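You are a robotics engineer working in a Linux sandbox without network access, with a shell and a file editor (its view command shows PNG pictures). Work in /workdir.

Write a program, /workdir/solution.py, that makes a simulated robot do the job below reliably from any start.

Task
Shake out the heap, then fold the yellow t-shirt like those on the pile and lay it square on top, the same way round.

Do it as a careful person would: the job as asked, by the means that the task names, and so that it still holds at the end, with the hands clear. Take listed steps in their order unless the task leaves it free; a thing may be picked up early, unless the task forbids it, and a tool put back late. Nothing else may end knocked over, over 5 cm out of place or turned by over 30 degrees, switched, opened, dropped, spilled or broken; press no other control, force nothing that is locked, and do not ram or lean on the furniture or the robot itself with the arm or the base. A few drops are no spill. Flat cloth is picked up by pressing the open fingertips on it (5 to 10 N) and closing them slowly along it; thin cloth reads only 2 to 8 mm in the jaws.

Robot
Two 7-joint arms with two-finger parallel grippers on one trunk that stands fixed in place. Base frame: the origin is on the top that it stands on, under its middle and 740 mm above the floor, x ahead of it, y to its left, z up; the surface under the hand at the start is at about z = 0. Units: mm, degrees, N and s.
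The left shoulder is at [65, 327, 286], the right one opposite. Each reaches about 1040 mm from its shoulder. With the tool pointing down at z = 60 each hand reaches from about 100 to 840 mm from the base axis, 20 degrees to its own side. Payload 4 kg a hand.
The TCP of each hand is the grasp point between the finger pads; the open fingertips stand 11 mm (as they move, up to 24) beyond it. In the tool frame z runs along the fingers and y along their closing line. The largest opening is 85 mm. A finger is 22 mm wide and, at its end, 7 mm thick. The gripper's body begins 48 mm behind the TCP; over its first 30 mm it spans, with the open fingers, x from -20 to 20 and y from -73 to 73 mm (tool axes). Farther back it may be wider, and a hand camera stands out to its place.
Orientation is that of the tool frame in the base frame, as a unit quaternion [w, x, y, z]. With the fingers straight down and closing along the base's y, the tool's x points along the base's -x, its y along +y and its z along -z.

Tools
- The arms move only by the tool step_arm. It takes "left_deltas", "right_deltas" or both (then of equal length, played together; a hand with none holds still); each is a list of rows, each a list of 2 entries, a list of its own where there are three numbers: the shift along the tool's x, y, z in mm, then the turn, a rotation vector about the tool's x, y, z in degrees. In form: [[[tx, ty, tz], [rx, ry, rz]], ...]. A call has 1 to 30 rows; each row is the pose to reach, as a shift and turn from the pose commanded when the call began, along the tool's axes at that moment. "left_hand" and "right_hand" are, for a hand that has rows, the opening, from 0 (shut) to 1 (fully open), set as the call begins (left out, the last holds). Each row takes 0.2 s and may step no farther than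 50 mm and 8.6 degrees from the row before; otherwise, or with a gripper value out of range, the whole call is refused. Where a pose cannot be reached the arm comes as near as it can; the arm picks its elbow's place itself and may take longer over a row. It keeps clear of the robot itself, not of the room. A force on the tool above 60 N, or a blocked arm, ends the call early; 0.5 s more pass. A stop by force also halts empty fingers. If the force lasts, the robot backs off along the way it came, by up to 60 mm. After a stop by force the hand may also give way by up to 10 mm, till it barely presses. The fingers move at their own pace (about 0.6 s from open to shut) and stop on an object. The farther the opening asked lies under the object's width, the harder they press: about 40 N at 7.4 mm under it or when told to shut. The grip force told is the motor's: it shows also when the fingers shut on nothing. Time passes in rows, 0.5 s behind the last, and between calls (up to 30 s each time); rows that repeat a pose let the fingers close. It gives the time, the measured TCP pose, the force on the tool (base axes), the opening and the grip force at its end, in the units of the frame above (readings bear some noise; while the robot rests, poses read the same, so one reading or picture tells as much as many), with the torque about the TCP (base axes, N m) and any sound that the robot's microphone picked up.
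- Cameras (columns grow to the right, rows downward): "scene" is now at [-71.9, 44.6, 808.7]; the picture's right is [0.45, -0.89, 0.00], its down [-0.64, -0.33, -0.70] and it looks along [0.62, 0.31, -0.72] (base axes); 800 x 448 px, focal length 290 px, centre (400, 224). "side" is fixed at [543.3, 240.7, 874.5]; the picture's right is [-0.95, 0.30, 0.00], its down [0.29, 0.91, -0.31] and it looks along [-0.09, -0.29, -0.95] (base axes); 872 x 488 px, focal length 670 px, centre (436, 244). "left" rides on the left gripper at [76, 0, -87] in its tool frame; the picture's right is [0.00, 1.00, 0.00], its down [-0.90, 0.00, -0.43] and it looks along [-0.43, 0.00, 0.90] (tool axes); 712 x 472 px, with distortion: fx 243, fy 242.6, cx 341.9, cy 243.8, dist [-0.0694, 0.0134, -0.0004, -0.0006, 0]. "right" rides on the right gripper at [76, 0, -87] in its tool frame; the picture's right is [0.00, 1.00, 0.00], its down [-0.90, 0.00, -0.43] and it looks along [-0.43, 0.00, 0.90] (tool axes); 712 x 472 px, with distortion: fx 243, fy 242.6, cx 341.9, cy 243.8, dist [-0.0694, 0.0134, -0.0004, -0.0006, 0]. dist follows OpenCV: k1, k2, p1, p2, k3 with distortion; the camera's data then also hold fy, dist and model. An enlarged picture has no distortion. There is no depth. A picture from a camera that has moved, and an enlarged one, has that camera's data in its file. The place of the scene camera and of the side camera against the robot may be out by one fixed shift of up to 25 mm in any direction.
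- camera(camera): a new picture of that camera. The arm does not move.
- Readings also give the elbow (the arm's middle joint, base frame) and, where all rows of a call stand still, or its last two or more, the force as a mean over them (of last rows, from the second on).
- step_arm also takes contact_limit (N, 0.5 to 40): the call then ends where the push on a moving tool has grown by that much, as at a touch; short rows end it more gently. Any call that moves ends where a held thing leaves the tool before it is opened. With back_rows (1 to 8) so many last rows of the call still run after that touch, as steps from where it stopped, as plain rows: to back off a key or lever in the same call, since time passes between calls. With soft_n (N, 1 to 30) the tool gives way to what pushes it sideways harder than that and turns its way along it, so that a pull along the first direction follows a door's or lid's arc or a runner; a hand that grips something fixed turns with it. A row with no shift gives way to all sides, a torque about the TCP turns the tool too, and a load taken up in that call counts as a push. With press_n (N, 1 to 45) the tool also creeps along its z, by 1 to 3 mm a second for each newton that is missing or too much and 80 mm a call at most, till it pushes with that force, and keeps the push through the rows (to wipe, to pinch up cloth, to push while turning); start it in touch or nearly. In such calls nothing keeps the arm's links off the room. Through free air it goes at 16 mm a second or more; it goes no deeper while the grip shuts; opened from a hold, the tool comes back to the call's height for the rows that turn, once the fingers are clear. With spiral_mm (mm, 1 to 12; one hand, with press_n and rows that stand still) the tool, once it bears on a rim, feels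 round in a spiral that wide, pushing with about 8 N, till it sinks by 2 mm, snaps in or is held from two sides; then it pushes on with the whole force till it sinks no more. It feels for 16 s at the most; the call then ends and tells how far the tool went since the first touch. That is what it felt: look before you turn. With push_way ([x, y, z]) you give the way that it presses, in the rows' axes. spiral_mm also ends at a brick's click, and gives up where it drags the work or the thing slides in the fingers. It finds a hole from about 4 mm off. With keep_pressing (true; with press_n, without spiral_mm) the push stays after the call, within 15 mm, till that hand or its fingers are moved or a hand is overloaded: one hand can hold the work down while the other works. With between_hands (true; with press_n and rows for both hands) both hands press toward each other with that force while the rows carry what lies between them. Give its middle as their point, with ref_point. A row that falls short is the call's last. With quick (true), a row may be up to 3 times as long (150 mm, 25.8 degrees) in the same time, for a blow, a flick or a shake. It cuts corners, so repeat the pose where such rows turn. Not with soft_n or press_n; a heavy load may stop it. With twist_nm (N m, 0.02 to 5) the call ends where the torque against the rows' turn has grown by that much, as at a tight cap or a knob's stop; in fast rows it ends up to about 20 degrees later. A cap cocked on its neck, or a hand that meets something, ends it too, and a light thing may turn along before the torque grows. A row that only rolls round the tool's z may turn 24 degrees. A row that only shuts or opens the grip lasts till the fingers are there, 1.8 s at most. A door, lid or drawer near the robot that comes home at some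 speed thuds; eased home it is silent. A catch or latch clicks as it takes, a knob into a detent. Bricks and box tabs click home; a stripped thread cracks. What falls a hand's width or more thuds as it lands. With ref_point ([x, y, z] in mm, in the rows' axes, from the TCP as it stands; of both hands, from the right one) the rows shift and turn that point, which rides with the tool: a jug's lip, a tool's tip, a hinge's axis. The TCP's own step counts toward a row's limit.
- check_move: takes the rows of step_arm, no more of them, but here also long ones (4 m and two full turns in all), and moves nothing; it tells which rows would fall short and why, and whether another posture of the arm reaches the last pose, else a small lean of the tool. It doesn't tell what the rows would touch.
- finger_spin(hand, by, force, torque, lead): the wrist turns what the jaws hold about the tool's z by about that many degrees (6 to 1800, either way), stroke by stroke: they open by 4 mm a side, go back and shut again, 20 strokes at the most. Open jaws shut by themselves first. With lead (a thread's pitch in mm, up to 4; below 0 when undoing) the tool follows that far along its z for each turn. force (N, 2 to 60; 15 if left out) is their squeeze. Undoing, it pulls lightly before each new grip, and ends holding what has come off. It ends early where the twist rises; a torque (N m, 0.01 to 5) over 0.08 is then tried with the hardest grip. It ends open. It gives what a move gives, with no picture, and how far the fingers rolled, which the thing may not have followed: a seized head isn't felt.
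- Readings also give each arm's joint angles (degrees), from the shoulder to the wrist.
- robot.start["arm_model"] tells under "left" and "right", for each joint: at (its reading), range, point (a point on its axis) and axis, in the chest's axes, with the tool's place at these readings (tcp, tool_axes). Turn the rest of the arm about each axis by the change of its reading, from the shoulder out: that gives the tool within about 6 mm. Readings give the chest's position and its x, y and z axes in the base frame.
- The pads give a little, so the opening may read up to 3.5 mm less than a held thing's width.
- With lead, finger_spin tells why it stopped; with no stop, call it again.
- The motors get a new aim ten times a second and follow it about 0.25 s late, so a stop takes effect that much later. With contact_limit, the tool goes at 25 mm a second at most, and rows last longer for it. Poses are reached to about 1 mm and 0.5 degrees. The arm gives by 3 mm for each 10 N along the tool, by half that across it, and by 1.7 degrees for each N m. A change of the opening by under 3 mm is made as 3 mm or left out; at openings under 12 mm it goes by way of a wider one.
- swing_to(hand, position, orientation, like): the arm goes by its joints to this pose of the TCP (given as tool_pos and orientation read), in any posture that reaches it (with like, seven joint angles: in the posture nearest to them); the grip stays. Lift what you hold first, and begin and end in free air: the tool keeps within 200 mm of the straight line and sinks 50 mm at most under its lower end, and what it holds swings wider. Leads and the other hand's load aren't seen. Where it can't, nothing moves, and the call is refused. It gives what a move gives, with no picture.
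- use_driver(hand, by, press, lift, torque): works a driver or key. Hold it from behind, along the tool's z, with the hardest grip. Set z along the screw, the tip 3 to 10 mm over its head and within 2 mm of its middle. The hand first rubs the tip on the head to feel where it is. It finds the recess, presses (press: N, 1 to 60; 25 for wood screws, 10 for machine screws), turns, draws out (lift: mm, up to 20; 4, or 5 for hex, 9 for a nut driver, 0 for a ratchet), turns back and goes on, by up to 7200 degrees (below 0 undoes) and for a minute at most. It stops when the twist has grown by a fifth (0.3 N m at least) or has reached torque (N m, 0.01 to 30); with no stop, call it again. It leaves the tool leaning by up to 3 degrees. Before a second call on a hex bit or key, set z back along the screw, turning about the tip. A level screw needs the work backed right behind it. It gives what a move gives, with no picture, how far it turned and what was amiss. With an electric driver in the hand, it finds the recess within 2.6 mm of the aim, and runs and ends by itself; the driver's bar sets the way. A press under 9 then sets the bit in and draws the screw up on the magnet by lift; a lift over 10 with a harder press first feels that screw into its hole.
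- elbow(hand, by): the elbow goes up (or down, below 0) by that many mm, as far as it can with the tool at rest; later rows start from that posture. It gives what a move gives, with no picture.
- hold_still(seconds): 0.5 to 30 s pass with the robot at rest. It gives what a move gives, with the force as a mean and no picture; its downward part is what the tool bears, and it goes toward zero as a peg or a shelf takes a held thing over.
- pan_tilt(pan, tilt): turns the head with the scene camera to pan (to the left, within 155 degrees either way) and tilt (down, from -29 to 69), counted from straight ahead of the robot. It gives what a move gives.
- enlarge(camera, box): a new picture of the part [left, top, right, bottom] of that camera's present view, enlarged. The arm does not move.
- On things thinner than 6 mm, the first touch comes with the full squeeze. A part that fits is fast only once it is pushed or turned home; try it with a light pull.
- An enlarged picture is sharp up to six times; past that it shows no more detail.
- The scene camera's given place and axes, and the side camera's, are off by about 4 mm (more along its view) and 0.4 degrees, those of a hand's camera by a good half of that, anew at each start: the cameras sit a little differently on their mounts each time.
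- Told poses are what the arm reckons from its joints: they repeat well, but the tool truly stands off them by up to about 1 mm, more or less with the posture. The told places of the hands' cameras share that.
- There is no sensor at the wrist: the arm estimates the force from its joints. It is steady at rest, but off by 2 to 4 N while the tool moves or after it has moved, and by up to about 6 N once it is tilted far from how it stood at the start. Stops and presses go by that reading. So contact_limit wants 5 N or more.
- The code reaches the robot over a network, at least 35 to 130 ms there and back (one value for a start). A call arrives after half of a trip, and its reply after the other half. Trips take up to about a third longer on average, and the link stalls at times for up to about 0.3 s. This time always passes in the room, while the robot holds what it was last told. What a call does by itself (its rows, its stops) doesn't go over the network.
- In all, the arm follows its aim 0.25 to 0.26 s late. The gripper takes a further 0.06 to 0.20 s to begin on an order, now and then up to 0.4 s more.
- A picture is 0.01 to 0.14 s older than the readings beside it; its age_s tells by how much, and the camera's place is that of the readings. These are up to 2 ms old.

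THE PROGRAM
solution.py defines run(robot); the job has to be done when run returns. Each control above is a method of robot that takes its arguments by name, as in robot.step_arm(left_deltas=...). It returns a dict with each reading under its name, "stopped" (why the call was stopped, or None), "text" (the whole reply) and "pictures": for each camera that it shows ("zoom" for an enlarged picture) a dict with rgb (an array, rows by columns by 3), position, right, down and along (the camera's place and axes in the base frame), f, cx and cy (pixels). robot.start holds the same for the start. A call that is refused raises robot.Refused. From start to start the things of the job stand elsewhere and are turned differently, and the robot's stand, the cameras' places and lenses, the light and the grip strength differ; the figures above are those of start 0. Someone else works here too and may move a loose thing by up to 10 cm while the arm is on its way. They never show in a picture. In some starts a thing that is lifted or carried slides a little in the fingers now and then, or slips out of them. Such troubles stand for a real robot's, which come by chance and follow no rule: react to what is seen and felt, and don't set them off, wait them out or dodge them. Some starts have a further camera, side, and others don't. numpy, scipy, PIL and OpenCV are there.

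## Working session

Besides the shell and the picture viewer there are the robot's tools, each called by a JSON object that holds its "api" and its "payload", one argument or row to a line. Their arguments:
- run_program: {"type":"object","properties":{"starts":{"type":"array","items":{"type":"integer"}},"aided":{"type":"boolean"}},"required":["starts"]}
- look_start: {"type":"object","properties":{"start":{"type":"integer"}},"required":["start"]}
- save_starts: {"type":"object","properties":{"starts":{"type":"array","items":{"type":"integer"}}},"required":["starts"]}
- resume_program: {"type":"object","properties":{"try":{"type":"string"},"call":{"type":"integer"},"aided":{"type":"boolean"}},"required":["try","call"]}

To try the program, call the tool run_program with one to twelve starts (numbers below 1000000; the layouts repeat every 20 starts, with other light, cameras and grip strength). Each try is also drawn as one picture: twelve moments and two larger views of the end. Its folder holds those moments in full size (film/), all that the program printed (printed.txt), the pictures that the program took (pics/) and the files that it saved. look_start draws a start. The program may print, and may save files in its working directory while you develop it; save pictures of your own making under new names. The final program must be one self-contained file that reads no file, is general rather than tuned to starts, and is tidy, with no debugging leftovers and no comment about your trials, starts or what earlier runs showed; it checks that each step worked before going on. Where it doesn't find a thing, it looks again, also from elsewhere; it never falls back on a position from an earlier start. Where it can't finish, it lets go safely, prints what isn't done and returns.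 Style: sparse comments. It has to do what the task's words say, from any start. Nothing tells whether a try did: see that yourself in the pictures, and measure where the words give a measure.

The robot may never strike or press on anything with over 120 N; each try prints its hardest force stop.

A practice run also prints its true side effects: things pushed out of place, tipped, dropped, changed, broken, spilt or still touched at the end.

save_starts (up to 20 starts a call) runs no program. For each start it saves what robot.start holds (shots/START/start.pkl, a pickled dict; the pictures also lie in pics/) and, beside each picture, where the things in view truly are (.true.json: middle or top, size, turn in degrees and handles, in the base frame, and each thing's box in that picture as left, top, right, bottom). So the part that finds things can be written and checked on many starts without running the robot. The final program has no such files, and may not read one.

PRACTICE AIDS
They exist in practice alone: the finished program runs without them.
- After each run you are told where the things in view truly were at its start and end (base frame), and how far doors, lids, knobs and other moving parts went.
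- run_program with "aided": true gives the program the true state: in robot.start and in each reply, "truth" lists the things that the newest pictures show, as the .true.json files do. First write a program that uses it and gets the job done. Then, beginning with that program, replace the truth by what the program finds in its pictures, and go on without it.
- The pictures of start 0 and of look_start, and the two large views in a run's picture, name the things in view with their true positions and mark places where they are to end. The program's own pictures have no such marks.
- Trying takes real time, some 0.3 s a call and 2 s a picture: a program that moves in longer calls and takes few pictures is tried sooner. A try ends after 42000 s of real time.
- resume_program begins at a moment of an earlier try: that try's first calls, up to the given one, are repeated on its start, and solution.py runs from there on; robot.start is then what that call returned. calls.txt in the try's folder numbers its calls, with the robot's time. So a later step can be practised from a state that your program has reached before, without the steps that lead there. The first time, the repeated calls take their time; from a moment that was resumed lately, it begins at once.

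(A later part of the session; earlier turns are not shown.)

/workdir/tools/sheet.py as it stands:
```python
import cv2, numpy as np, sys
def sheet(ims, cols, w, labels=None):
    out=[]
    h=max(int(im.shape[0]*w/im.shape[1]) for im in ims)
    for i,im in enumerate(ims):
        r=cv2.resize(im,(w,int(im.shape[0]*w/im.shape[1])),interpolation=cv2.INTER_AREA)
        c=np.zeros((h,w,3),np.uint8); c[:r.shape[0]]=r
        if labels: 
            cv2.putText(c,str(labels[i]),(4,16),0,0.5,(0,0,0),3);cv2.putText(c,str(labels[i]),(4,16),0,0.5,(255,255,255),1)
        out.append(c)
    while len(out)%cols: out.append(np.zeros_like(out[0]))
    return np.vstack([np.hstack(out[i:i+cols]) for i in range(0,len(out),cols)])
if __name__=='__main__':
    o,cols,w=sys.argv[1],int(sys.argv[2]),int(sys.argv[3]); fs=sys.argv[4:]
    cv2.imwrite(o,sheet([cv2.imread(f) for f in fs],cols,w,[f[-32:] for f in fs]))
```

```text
  #48 enlarge scene truth [[398, 428, 475], [377, 409, 300], [406, 408, 48], [490, 413, 131]] [440, 380, 46] 0.11 546.0
  #49 [2852] t=92.9 _run_module_as_main/_run_code 25 L[412. 445.  68.] F[ 1. -3. 50.] w4.0 q[-15.  30.   5. 121.  -7.  28.   6.] R[853.  -1.  49.] F[2. 2. 2.] w0.0 q[24. 75.  6. 29. -6. 48. -0.]  
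  #50 [2974] t=95.6 _run_module_as_main/_run_code 1 L[406. 446.  51.] F[ 2.  2. 11.] w60.4 q[-13.  32.   7. 122.  -6.  26.   4.] R[852.  -2.  45.] F[ 1.  1. -1.] w50.4 q[24. 74.  5. 32. -7. 45.  0.]  
  #51 [3022] t=99.8 _run_module_as_main/_run_code 12 L[460.  51. 426.] F[-1.  1.  1.] w85.1 q[ 28.  26. -14.  51.   5. 103.  -4.] R[ 251. -500.  400.] F[ 2.  1. -0.] w85.1 q[  2. -11.  35.  98.   6.  92. -10.]  
  #52 camera left truth [[381, 430, 50], [263, 295, 39], [133, 137, 1], [192, 167, 18]] [188, 159, 2] 0.39 73.0
  #53 [3031] t=102.6 _run_module_as_main/_run_code 5 L[251. 500. 400.] F[-1.  1. -0.] w85.1 q[-12. -10.  24.  97.   4.  91.  -6.]  
  #54 enlarge scene truth [[381, 430, 50], [263, 295, 39], [133, 137, 1], [192, 167, 18]] [188, 159, 2] 0.39 73.0

start 11: the program ran to its end; ended at 97 s after 54 calls; force stops 1, the hardest at 209 N; side effects: gift tee on the floor; picture: runs/004_start11/film.png
truly, at the start (base frame, mm): yellow t-shirt middle [532.0, 274.0, 35.0], its own corners (two of the hem, then the upper outer ends) [[599.0, 320.0, 2.0], [550.0, 258.0, 1.0], [459.0, 342.0, 1.0], [625.0, 253.0, 3.0]], the middle of its top edge [427.0, 259.0, 2.0], 17% lying open; folded yellow t-shirt middle [283.0, 461.0, 31.0], turned 24.0 degrees; folded yellow t-shirt middle [281.0, 460.0, 10.0], turned 22.0 degrees
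truly, at the end (base frame, mm): yellow t-shirt middle [822.0, 12.0, -708.0], its own corners (two of the hem, then the upper outer ends) [[774.0, 43.0, -739.0], [724.0, -23.0, -738.0], [899.0, 43.0, -692.0], [789.0, -35.0, -739.0]], the middle of its top edge [894.0, 79.0, -736.0], 16% lying open; folded yellow t-shirt middle [286.0, 461.0, 31.0], turned 23.0 degrees; folded yellow t-shirt middle [283.0, 460.0, 10.0], turned 22.0 degrees
[106.  14. -18. 137.   8.  30. -85.]  
  #42 [1983] t=69.9 _run_code/pinch 3 L[-66. 125.  26.] F[-0.  0.  0.] w39.6 q[114.  32. -10. 138.  16.  18. -93.]  
  #43 [2008] t=70.9 _run_code/pinch 2 L[-66. 124.  25.] F[-2.  0.  8.] w40.3 q[114.  33.  -9. 138.  17.  17. -94.]  
  #44 [2043] t=72.2 _run_code/pinch 1 L[-65. 124.  24.] F[-1. -3.  4.] w0.0 q[114.  33.  -9. 138.  17.  18. -94.]  
  #45 [2182] t=76.4 _run_code/stretch 14 L[400. 314. 560.] F[ 0. -1. -1.] w0.0 q[ 83.  -8.  67.  63.  11. 106. -12.] R[ 400. -114.  559.] F[ 0.  0. -2.] w4.0 q[ 25.   8. -10.  52.   2. 106. -34.]  
  #46 [2371] t=81.6 _run_code/stretch 5 L[401. 425. 560.] F[-0. -1. -0.] w0.0 q[ 84. -12.  77.  61.  18. 108.   2.] R[ 400. -225.  560.] F[-1.  1. -1.] w4.0 q[ 14.   2.  -3.  59.   0. 106. -17.]  
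SPAN 650.000561538219 0.9000000000000001
  #47 [2414] t=82.8 _run_code/stretch pan_tilt  
  #48 enlarge scene truth [[443, -165, 68], [382, -159, 235], [389, -224, 537], [403, -219, 106]] [502, -236, 323] 0.1 554.0
  #49 [2675] t=89.5 _run_module_as_main/_run_code 25 L[367. 454.  64.] F[-1.  1.  2.] w5.6 q[  5.  31.  36. 128. -36.  32.  39.] R[818.   7.  75.] F[1. 0. 5.] w4.0 q[24. 71.  1. 30. -0. 55. -4.] STOP stopped in row 25 (left hand): the force on the tool passed its limit at 209 N (the readings are from after the stop); the commanded pose is now the measured one NOTE ['stops so far: 1, the hardest at 209 N', 'stopped in row 25 (left hand): the force on the tool passed its limit at 209 N (the readings are from after the stop); the commanded pose is now the measured one']
  #50 [2731] t=90.7 _run_module_as_main/_run_code 1 L[368. 453.  64.] F[-1. -1. -0.] w50.4 q[  5.  32.  37. 127. -35.  32.  38.] R[815.   4.  64.] F[-1. -1. -2.] w50.0 q[24. 72.  0. 30. -1. 56. -3.]  NOTE ['stops so far: 1, the hardest at 209 N']
  #51 [2780] t=94.6 _run_module_as_main/_run_code 10 L[435.  73. 431.] F[-1.  1. -0.] w85.1 q[ 51.  21.  29.  60. -10. 101.   8.] R[ 251. -502.  398.] F[0. 0. 0.] w84.8 q[ -6. -10.  29.  98.   5.  91.  -7.]  NOTE ['stops so far: 1, the hardest at 209 N']
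  #52 camera left truth [[774, 43, -739], [724, -23, -738], [899, 43, -692], [789, -35, -739]] [894, 79, -736] 0.16 -627.0
  #53 [2788] t=97.1 _run_module_as_main/_run_code 5 L[253. 500. 401.] F[-2.  1. -1.] w85.1 q[ 36. -20.  52.  98.  16.  95. -26.]  NOTE ['stops so far: 1, the hardest at 209 N']
  #54 enlarge scene truth [[774, 43, -739], [724, -23, -738], [899, 43, -692], [789, -35, -739]] [894, 79, -736] 0.16 -627.0

start 12: the program ran to its end; ended at 93 s after 54 calls; force stops 0; side effects: none; picture: runs/004_start12/film.png
truly, at the start (base frame, mm): yellow t-shirt middle [566.0, 164.0, 35.0], its own corners (two of the hem, then the upper outer ends) [[623.0, 221.0, 2.0], [586.0, 152.0, 1.0], [481.0, 217.0, 1.0], [661.0, 160.0, 3.0]], the middle of its top edge [465.0, 129.0, 2.0], 17% lying open; folded yellow t-shirt middle [331.0, 280.0, 31.0], turned 25.0 degrees; folded yellow t-shirt middle [329.0, 280.0, 10.0], turned 23.0 degrees
truly, at the end (base frame, mm): yellow t-shirt middle [602.0, 51.0, 2.0], its own corners (two of the hem, then the upper outer ends) [[325.0, 147.0, 11.0], [591.0, 332.0, 7.0], [816.0, 38.0, -8.0], [472.0, -142.0, 1.0]], the middle of its top edge [685.0, -85.0, -62.0], 79% lying open; folded yellow t-shirt middle [331.0, 280.0, 31.0], turned 25.0 degrees
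#40 camera left truth [[427, 147, 11], [180, -88, 15], [351, -369, 48], [720, -43, -35]] [524, -228, -69] 0.74 76.0
tail [250.  -9.] [266. -24.]
  #41 [1942] t=67.8 _run_code/pinch 4 L[200. -91. 111.] F[0. 1. 2.] w60.5 q[ 62.  33. -13. 103.  10.  45. -35.]  
  #42 [1981] t=69.0 _run_code/pinch 3 L[199. -92.  22.] F[0. 1. 1.] w60.5 q[ 65.  42. -10. 107.  13.  32. -38.]  
  #43 [2015] t=70.0 _run_code/pinch 2 L[201. -92.  21.] F[0. 3. 7.] w60.7 q[ 65.  43. -10. 106.  12.  32. -38.]  
  #44 [2068] t=71.4 _run_code/pinch 1 L[201. -93.  26.] F[-0.  2. 16.] w3.7 q[ 65.  42. -10. 106.  12.  32. -38.]  
  #45 [2230] t=75.0 _run_code/stretch 11 L[402. 136. 552.] F[-0.  1.  0.] w3.7 q[ 31.   6.   2.  56.  -0. 105. -28.] R[ 398. -139.  560.] F[-3.  0. -1.] w3.7 q[ 24.   6.  -7.  55.   1. 106. -30.]  
  #46 [2374] t=77.9 _run_code/stretch 8 L[399. 182. 560.] F[-1. -2.  1.] w3.9 q[ 27.   3.   5.  58.  -1. 106. -23.] R[ 400. -182.  560.] F[-0.  6. -1.] w3.7 q[ 19.   3.  -4.  57.  -0. 106. -23.] STOP stopped in row 3 (right hand): the force on the tool changed by as much as was asked; the commanded pose now lies on the row's line, as far along as the tool got NOTE ["stopped in row 3 (right hand): the force on the tool changed by as much as was asked; the commanded pose now lies on the row's line, as far along as the tool got"]
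SPAN 364.10167536005656 7.8
  #47 [2427] t=79.2 _run_code/stretch pan_tilt  
  #48 enlarge scene truth [[411, 209, 226], [386, 179, 548], [395, -181, 536], [439, -42, 95]] [431, -198, 314] 0.12 567.0
  #49 [2665] t=84.3 _run_module_as_main/_run_code 22 L[545. 306.  46.] F[-0. -1.  2.] w3.7 q[  4.  42.   2.  98.  -2.  40. -21.] R[791.  53.  41.] F[-6.  2.  0.] w3.7 q[28. 74. -1. 30.  1. 54. -8.]  
  #50 [2743] t=86.3 _run_module_as_main/_run_code 1 L[541. 311.  44.] F[0. 0. 1.] w50.4 q[  4.  42.   2.  99.  -2.  39. -21.] R[791.  57.  47.] F[-1.  1. -0.] w49.9 q[28. 73. -1. 30.  1. 54. -8.]  
  #51 [2823] t=90.6 _run_module_as_main/_run_code 12 L[434. -50. 430.] F[-1.  1.  1.] w85.1 q[ 39.  33. -16.  40.   9. 106.  -4.] R[ 249. -498.  398.] F[-1.  3.  1.] w85.1 q[ -8. -10.  27.  98.   4.  91.  -7.]  
  #52 camera left truth [[325, 147, 11], [591, 332, 7], [816, 38, -8], [472, -142, 1]] [685, -85, -62] 0.79 45.0
  #53 [2832] t=93.0 _run_module_as_main/_run_code 6 L[250. 500. 399.] F[2. 1. 2.] w85.1 q[ -8. -10.  27.  98.   4.  91.  -7.]  
  #54 enlarge scene truth [[325, 147, 11], [591, 332, 7], [816, 38, -8], [472, -142, 1]] [685, -85, -62] 0.79 45.0

start 13: the program ran to its end; ended at 100 s after 54 calls; force stops 1, the hardest at 140 N; side effects: gift tee on the floor; picture: runs/004_start13/film.png
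truly, at the start (base frame, mm): yellow t-shirt middle [557.0, 192.0, 35.0], its own corners (two of the hem, then the upper outer ends) [[615.0, 248.0, 2.0], [577.0, 180.0, 1.0], [474.0, 246.0, 1.0], [652.0, 187.0, 3.0]], the middle of its top edge [456.0, 159.0, 2.0], 17% lying open; folded yellow t-shirt middle [296.0, 412.0, 31.0], turned 15.0 degrees; folded yellow t-shirt middle [292.0, 410.0, 10.0], turned 14.0 degrees
truly, at the end (base frame, mm): yellow t-shirt middle [866.0, 54.0, -706.0], its own corners (two of the hem, then the upper outer ends) [[827.0, 76.0, -738.0], [800.0, 97.0, -733.0], [821.0, 68.0, -678.0], [846.0, 101.0, -739.0]], the middle of its top edge [936.0, 62.0, -738.0], 14% lying open; folded yellow t-shirt middle [297.0, 413.0, 31.0], turned 15.0 degrees; folded yellow t-shirt middle [292.0, 409.0, 10.0], turned 14.0 degrees
8.  15. -24. 137.  11.  30. -87.]  
  #42 [1979] t=71.6 _run_code/pinch 3 L[-59. 115.  26.] F[-1.  1. -0.] w40.0 q[110.  33. -12. 138.  23.  17. -98.]  
  #43 [2005] t=72.5 _run_code/pinch 2 L[-60. 115.  25.] F[-2.  0.  8.] w40.3 q[110.  33. -12. 138.  23.  17. -97.]  
  #44 [2040] t=73.8 _run_code/pinch 1 L[-60. 116.  25.] F[-2. -1.  7.] w0.0 q[109.  33. -13. 137.  22.  18. -97.]  
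  #45 [2176] t=78.0 _run_code/stretch 14 L[400. 312. 560.] F[ 0. -0. -0.] w0.0 q[ 64.  -4.  55.  63.   6. 106.  -7.] R[ 400. -115.  560.] F[ 1. -0.  1.] w4.0 q[ 25.   8. -10.  53.   2. 105. -33.]  
  #46 [2386] t=83.3 _run_code/stretch 5 L[400. 425. 560.] F[-1. -0.  0.] w0.0 q[ 59.  -2.  73.  61.   2. 106.  15.] R[ 399. -225.  559.] F[ 1. -0. -0.] w4.0 q[ 14.   1.  -3.  60.   0. 105. -17.]  
SPAN 650.1004999228965 0.19999999999999998
  #47 [2435] t=84.5 _run_code/stretch pan_tilt  
  #48 enlarge scene truth [[401, -196, 18], [421, -166, 196], [397, -224, 532], [423, -180, 52]] [481, -246, 293] 0.09 551.0
  #49 [2690] t=91.1 _run_module_as_main/_run_code 25 L[375. 458.  62.] F[-2.  0.  7.] w5.0 q[ -3.  30.  25. 126. -27.  28.  30.] R[821.   7.  64.] F[ 0. -1.  4.] w4.0 q[25. 72.  3. 31. -2. 53. -4.] STOP stopped in row 25 (left hand): the force on the tool passed its limit at 140 N (the readings are from after the stop); the commanded pose is now the measured one NOTE ['stops so far: 1, the hardest at 140 N', 'stopped in row 25 (left hand): the force on the tool passed its limit at 140 N (the readings are from after the stop); the commanded pose is now the measured one']
  #50 [2764] t=92.8 _run_module_as_main/_run_code 1 L[374. 458.  60.] F[-0.  1.  1.] w49.7 q[ -3.  30.  25. 126. -27.  29.  29.] R[819.   6.  55.] F[ 0. -2.  0.] w50.0 q[24. 73.  2. 30. -3. 54. -3.]  NOTE ['stops so far: 1, the hardest at 140 N']
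  #51 [2830] t=96.9 _run_module_as_main/_run_code 11 L[436.  74. 432.] F[-1. -1.  0.] w85.3 q[ 42.  20.  13.  59.  -5. 101.   4.] R[ 250. -499.  400.] F[1. 0. 1.] w85.3 q[ -3. -11.  31.  98.   6.  92.  -9.]  NOTE ['stops so far: 1, the hardest at 140 N']
  #52 camera left truth [[827, 76, -738], [800, 97, -733], [821, 68, -678], [846, 101, -739]] [936, 62, -738] 0.14 -635.0
  #53 [2839] t=99.5 _run_module_as_main/_run_code 5 L[251. 500. 398.] F[ 1. -0. -1.] w85.3 q[ 17. -14.  44.  98.  10.  92. -15.]  NOTE ['stops so far: 1, the hardest at 140 N']
  #54 enlarge scene truth [[827, 76, -738], [800, 97, -733], [821, 68, -678], [846, 101, -739]] [936, 62, -738] 0.14 -635.0

start 15: the program ran to its end; ended at 94 s after 54 calls; force stops 0; side effects: none; picture: runs/004_start15/film.png
truly, at the start (base frame, mm): yellow t-shirt middle [580.0, 90.0, 35.0], its own corners (two of the hem, then the upper outer ends) [[627.0, 155.0, 2.0], [602.0, 81.0, 1.0], [488.0, 129.0, 1.0], [674.0, 102.0, 3.0]], the middle of its top edge [486.0, 39.0, 2.0], 18% lying open; folded yellow t-shirt middle [308.0, 315.0, 31.0], turned 37.0 degrees; folded yellow t-shirt middle [312.0, 319.0, 10.0], turned 35.0 degrees
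truly, at the end (base frame, mm): yellow t-shirt middle [640.0, 77.0, 10.0], its own corners (two of the hem, then the upper outer ends) [[621.0, 262.0, 6.0], [721.0, 39.0, 6.0], [684.0, -78.0, 2.0], [419.0, 95.0, 7.0]], the middle of its top edge [559.0, -94.0, 2.0], 51% lying open; folded yellow t-shirt middle [308.0, 315.0, 31.0], turned 37.0 degrees; folded yellow t-shirt middle [312.0, 319.0, 10.0], turned 35.0 degrees
2], [310, -300, 8], [255, -249, 1], [638, -153, -132]] [476, -98, 2] 0.41 62.0
tail [341. -69.] [355. -86.]
  #41 [2025] t=69.8 _run_code/pinch 4 L[ 379. -102.  112.] F[-0.  1. -2.] w39.9 q[ 48.  42. -10.  83.   9.  56. -15.]  
  #42 [2077] t=71.1 _run_code/pinch 3 L[ 380. -102.   27.] F[1. 0. 2.] w39.9 q[ 48.  50.  -9.  86.  10.  44. -16.]  
  #43 [2124] t=72.1 _run_code/pinch 2 L[ 380. -102.   26.] F[1. 0. 6.] w40.3 q[ 48.  50.  -9.  86.  10.  45. -16.]  
  #44 [2199] t=73.5 _run_code/pinch 1 L[ 381. -102.   28.] F[ 1.  0. 10.] w7.3 q[ 48.  49.  -9.  87.  10.  44. -16.]  
  #45 [2383] t=77.2 _run_code/stretch 11 L[404. 140. 555.] F[-1. -2. -1.] w5.9 q[ 28.   6.   0.  55.  -1. 106. -28.] R[ 399. -138.  558.] F[-1. -0. -1.] w4.3 q[ 23.   6.  -8.  54.   1. 106. -30.]  
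  #46 [2478] t=79.2 _run_code/stretch 8 L[399. 156. 560.] F[-0. -6. -0.] w6.9 q[ 27.   4.   1.  56.  -0. 105. -26.] R[ 398. -157.  560.] F[-0.  5. -1.] w5.3 q[ 21.   4.  -6.  57.   0. 105. -26.] STOP stopped in row 2 (right hand): the force on the tool changed by as much as was asked; the commanded pose now lies on the row's line, as far along as the tool got NOTE ["stopped in row 2 (right hand): the force on the tool changed by as much as was asked; the commanded pose now lies on the row's line, as far along as the tool got"]
SPAN 313.0021884907516 8.600000000000001
  #47 [2526] t=80.5 _run_code/stretch pan_tilt  
  #48 enlarge scene truth [[395, 146, 528], [415, -110, 441], [398, -188, 343], [451, 105, 209]] [448, -91, 225] 0.15 554.0
  #49 [2776] t=85.5 _run_module_as_main/_run_code 21 L[563. 291.  48.] F[ 4. -4.  0.] w6.3 q[  4.  44.   0.  94.  -0.  42. -25.] R[771.  70.  43.] F[-5.  5.  2.] w5.3 q[ 29.  73.  -2.  31.   2.  56. -10.]  
  #50 [2840] t=87.0 _run_module_as_main/_run_code 1 L[555. 295.  43.] F[-0. -0. -0.] w50.5 q[  4.  44.   0.  95.   0.  42. -24.] R[774.  75.  45.] F[-0. -0. -0.] w49.5 q[ 29.  73.  -2.  30.   2.  55. -11.]  
  #51 [2894] t=90.9 _run_module_as_main/_run_code 12 L[431. -49. 430.] F[-1.  0. -1.] w85.1 q[ 39.  32. -18.  41.  10. 106.  -5.] R[ 248. -497.  402.] F[ 0. -2. -0.] w85.1 q[ -8. -11.  26.  98.   5.  92.  -8.]  
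  #52 camera left truth [[621, 262, 6], [721, 39, 6], [684, -78, 2], [419, 95, 7]] [559, -94, 2] 0.51 45.0
  #53 [2904] t=93.4 _run_module_as_main/_run_code 6 L[249. 499. 399.] F[ 0. -0. -1.] w85.1 q[-10. -10.  26.  98.   4.  92.  -6.]  
  #54 enlarge scene truth [[621, 262, 6], [721, 39, 6], [684, -78, 2], [419, 95, 7]] [559, -94, 2] 0.51 45.0

start 18: the program ran to its end; ended at 107 s after 54 calls; force stops 2, the hardest at 122 N; side effects: gift tee on the floor; picture: runs/004_start18/film.png
truly, at the start (base frame, mm): yellow t-shirt middle [490.0, 256.0, 35.0], its own corners (two of the hem, then the upper outer ends) [[538.0, 321.0, 2.0], [511.0, 247.0, 1.0], [399.0, 297.0, 1.0], [584.0, 266.0, 3.0]], the middle of its top edge [395.0, 208.0, 2.0], 17% lying open; folded yellow t-shirt middle [347.0, 447.0, 31.0], turned 49.0 degrees; folded yellow t-shirt middle [341.0, 447.0, 10.0], turned 47.0 degrees
truly, at the end (base frame, mm): yellow t-shirt middle [860.0, 14.0, -710.0], its own corners (two of the hem, then the upper outer ends) [[792.0, 51.0, -738.0], [750.0, 44.0, -738.0], [936.0, -92.0, -737.0], [904.0, 89.0, -739.0]], the middle of its top edge [898.0, -85.0, -738.0], 17% lying open; folded yellow t-shirt middle [346.0, 448.0, 31.0], turned 49.0 degrees; folded yellow t-shirt middle [341.0, 447.0, 10.0], turned 47.0 degrees
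6.] F[-0.  1.  4.] w60.5 q[ 54.  42.  -5.  87.   6.  40. -20.]  NOTE ['stops so far: 1, the hardest at 66 N']
  #44 [2590] t=78.4 _run_code/pinch 1 L[ 373. -161.   96.] F[ 2. -0.  4.] w0.0 q[ 54.  42.  -5.  88.   6.  39. -20.]  NOTE ['stops so far: 1, the hardest at 66 N']
  #45 [2785] t=82.3 _run_code/stretch 12 L[401. 238. 559.] F[ 2. -0. -1.] w0.0 q[ 25.   1.  10.  60.   0. 106. -14.] R[402. -47. 562.] F[1. 1. 0.] w4.7 q[ 31.  13. -13.  45.   3. 106. -42.]  NOTE ['stops so far: 1, the hardest at 66 N']
  #46 [3086] t=91.2 _run_code/stretch 8 L[399. 427. 560.] F[ 1. -1. -1.] w0.0 q[  9.   0.  25.  60.  -0. 106.  16.] R[ 401. -225.  560.] F[1. 0. 0.] w4.7 q[ 13.   2.  -4.  59.  -0. 106. -17.]  NOTE ['stops so far: 1, the hardest at 66 N']
SPAN 651.4033466294136 0.0
  #47 [3115] t=92.6 _run_code/stretch pan_tilt  NOTE ['stops so far: 1, the hardest at 66 N']
  #48 enlarge scene truth [[417, -211, 80], [375, -167, 263], [426, -229, 533], [491, -189, 90]] [451, -308, 321] 0.09 573.0
  #49 [3229] t=98.6 _run_module_as_main/_run_code 25 L[367. 449.  65.] F[1. 1. 0.] w6.6 q[-14.  28.   9. 127. -10.  27.  12.] R[819.   3.  70.] F[ 0. -1.  3.] w4.7 q[24. 71.  0. 32.  0. 53. -4.] STOP stopped in row 25 (left hand): the force on the tool passed its limit at 122 N (the readings are from after the stop); the commanded pose is now the measured one NOTE ['stops so far: 2, the hardest at 122 N', 'stopped in row 25 (left hand): the force on the tool passed its limit at 122 N (the readings are from after the stop); the commanded pose is now the measured one']
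  #50 [3256] t=100.0 _run_module_as_main/_run_code 1 L[367. 449.  65.] F[0. 1. 0.] w50.3 q[-14.  28.  10. 127. -10.  26.  11.] R[818.   2.  66.] F[ 1. -1.  1.] w49.9 q[24. 72.  0. 29.  0. 56. -4.]  NOTE ['stops so far: 2, the hardest at 122 N']
  #51 [3282] t=103.9 _run_module_as_main/_run_code 10 L[437.  75. 432.] F[ 0.  0. -0.] w85.0 q[ 27.  20. -12.  59.   4. 101.  -3.] R[ 250. -502.  397.] F[ 0. -1.  2.] w84.6 q[ -7. -10.  28.  98.   5.  91.  -6.]  NOTE ['stops so far: 2, the hardest at 122 N']
  #52 camera left truth [[792, 51, -738], [750, 44, -738], [936, -92, -737], [904, 89, -739]] [898, -85, -738] 0.17 -633.0
  #53 [3288] t=106.6 _run_module_as_main/_run_code 5 L[251. 499. 402.] F[ 0. -0. -0.] w85.0 q[-10. -10.  25.  97.   4.  92.  -7.]  NOTE ['stops so far: 2, the hardest at 122 N']
  #54 enlarge scene truth [[792, 51, -738], [750, 44, -738], [936, -92, -737], [904, 89, -739]] [898, -85, -738] 0.17 -633.0
```

```bash
cd /workdir; ls runs/004_start12/pics | grep png | tr '\n' ' '; d=runs/004_start12/pics; python3 tools/sheet.py v/a.png 3 640 $(ls $d/*.png | tail -n +8); grep -v "^  #.*pinch" runs/004_start12/printed.txt | sed 's/_run_module_as_main//; s/_run_code//; s/q\[[^]]*\]//g; s/NOTE.*//' | cut -c1-170 | head -42
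```

```text
000_left.png 000_right.png 000_scene.png 000_side.png 006_scene.png 007_left.png 008_right.png 015_scene.png 016_left.png 022_left.png 026_scene.png 030_scene.png 031_right.png 036_right.png 042_zoom.png 046_zoom.png 050_left.png 060_zoom.png 066_left.png 068_zoom.png layout 12 opening 60
  #1 [23] t=7.9 / swing_to L[330. 330. 430.] F[1. 2. 2.] w85.1   
  #2 [47] t=15.6 / swing_to R[ 330. -250.  430.] F[-2.  0. -1.] w85.1   
  #3 [51] t=16.8 / pan_tilt  
  #4 camera scene truth [[623, 221, 2], [586, 152, 1], [481, 217, 1], [661, 160, 3]] [465, 129, 2] 0.17 126.0
  #5 camera left truth [[623, 221, 2], [586, 152, 1], [481, 217, 1], [661, 160, 3]] [465, 129, 2] 0.17 126.0
  #6 camera right truth [[623, 221, 2], [586, 152, 1], [481, 217, 1], [661, 160, 3]] [465, 129, 2] 0.17 126.0
  #7 [84] t=19.6 / 8 R[566. 165.  88.] F[-3.  2.  2.] w60.5   
  #8 [146] t=21.0 / 1 R[565. 164.  83.] F[-3.  1.  0.] w12.0   
  #9 [222] t=22.6 / 5 L[341. 433. 380.] F[-0.  0.  2.] w85.1  R[561.  76. 331.] F[-0.  0. -1.] w6.4   
  #10 [308] t=24.7 / 7 R[404. -78. 109.] F[-0.  1. -1.] w6.4   
  #11 [393] t=26.5 / 5 L[560.  76. 260.] F[-0.  2.  0.] w85.1   
  #12 camera scene truth [[498, 77, 2], [468, -34, 37], [438, -5, 1], [617, 106, 2]] [476, -52, 2] 0.24 123.0
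  #13 camera left truth [[498, 77, 2], [468, -34, 37], [438, -5, 1], [617, 106, 2]] [476, -52, 2] 0.24 123.0
tail [614. 112.] [598.  97.]
  #18 camera left truth [[498, 77, 2], [468, -34, 36], [438, -5, 1], [611, 109, 4]] [476, -52, 2] 0.22 123.0
  #19 [734] t=33.4 / 1 R[404. -79. 130.] F[-1.  0. -2.] w85.1   
  #20 [901] t=38.1 / 17 L[ 285. -202.  672.] F[-0. -0.  1.] w5.5  R[ 341. -432.  380.] F[0. 3. 0.] w85.1   
  #21 camera scene truth [[348, -263, 294], [347, -217, 120], [245, -204, 153], [292, -225, 670]] [259, -274, 402] 0.13 684.0
  #22 [1036] t=42.4 / 14 L[589. 104. 204.] F[-1.  1.  1.] w5.5   
  #23 [1085] t=43.9 / 4 R[ 284. -200.  261.] F[-2.  2.  0.] w85.1   
  #24 camera scene truth [[506, 8, 1], [402, -62, 8], [386, -139, 1], [603, 95, 185]] [488, 11, 31] 0.24 203.0
  #25 camera right truth [[506, 8, 1], [402, -62, 8], [386, -139, 1], [603, 95, 185]] [488, 11, 31] 0.24 203.0
tail [ 375. -141.] [ 382. -121.]
  #30 camera right truth [[506, 8, 1], [405, -67, 7], [382, -132, 2], [603, 95, 185]] [490, 11, 30] 0.23 203.0
  #31 [1375] t=51.9 /stretch 9 L[399. 248. 450.] F[ 0. -3.  2.] w4.8  R[ 402. -249.  443.] F[-2.  7. -2.] w3.9   
  #32 [1430] t=53.3 /stretch 5 L[399. 255. 450.] F[ 1. -5.  2.] w4.8  R[ 401. -254.  445.] F[-1.  7. -0.] w3.9  STOP stopped in row 1 (left hand): the force on the tool c
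SPAN 508.9260358834081 2.0
  #33 [1473] t=54.6 /stretch pan_tilt  
  #34 enlarge scene truth [[377, 157, 106], [410, -164, 104], [390, -255, 423], [415, 253, 432]] [447, 0, 378] 0.18 450.0
  #35 [1638] t=59.0 / 18 L[709.   5.  65.] F[-2. -0.  1.] w4.4  R[ 358. -360.   71.] F[-2.  1.  2.] w3.7   
  #36 [1679] t=60.3 / pan_tilt  
  #37 enlarge scene truth [[415, 157, 11], [184, -92, 15], [351, -369, 48], [722, 15, 48]] [571, -215, -23] 0.77 76.0
HELD {'left': 3, 'right': 2} [np.float64(24.197933796090965), np.float64(24.904818810824533)]
  #38 [1758] t=62.4 / 1 L[706.  -3.  99.] F[-1. -0.  2.] w85.1   
  #39 [1860] t=65.5 / 8 L[377. -24. 380.] F[1. 2. 1.] w85.1   
  #40 camera left truth [[427, 147, 11], [180, -88, 15], [351, -369, 48], [720, -43, -35]] [524, -228, -69] 0.74 76.0
tail [250.  -9.] [266. -24.]
  #45 [2230] t=75.0 /stretch 11 L[402. 136. 552.] F[-0.  1.  0.] w3.7  R[ 398. -139.  560.] F[-3.  0. -1.] w3.7   
  #46 [2374] t=77.9 /stretch 8 L[399. 182. 560.] F[-1. -2.  1.] w3.9  R[ 400. -182.  560.] F[-0.  6. -1.] w3.7  STOP stopped in row 3 (right hand): the force on the tool 
SPAN 364.10167536005656 7.8
  #47 [2427] t=79.2 /stretch pan_tilt  
```

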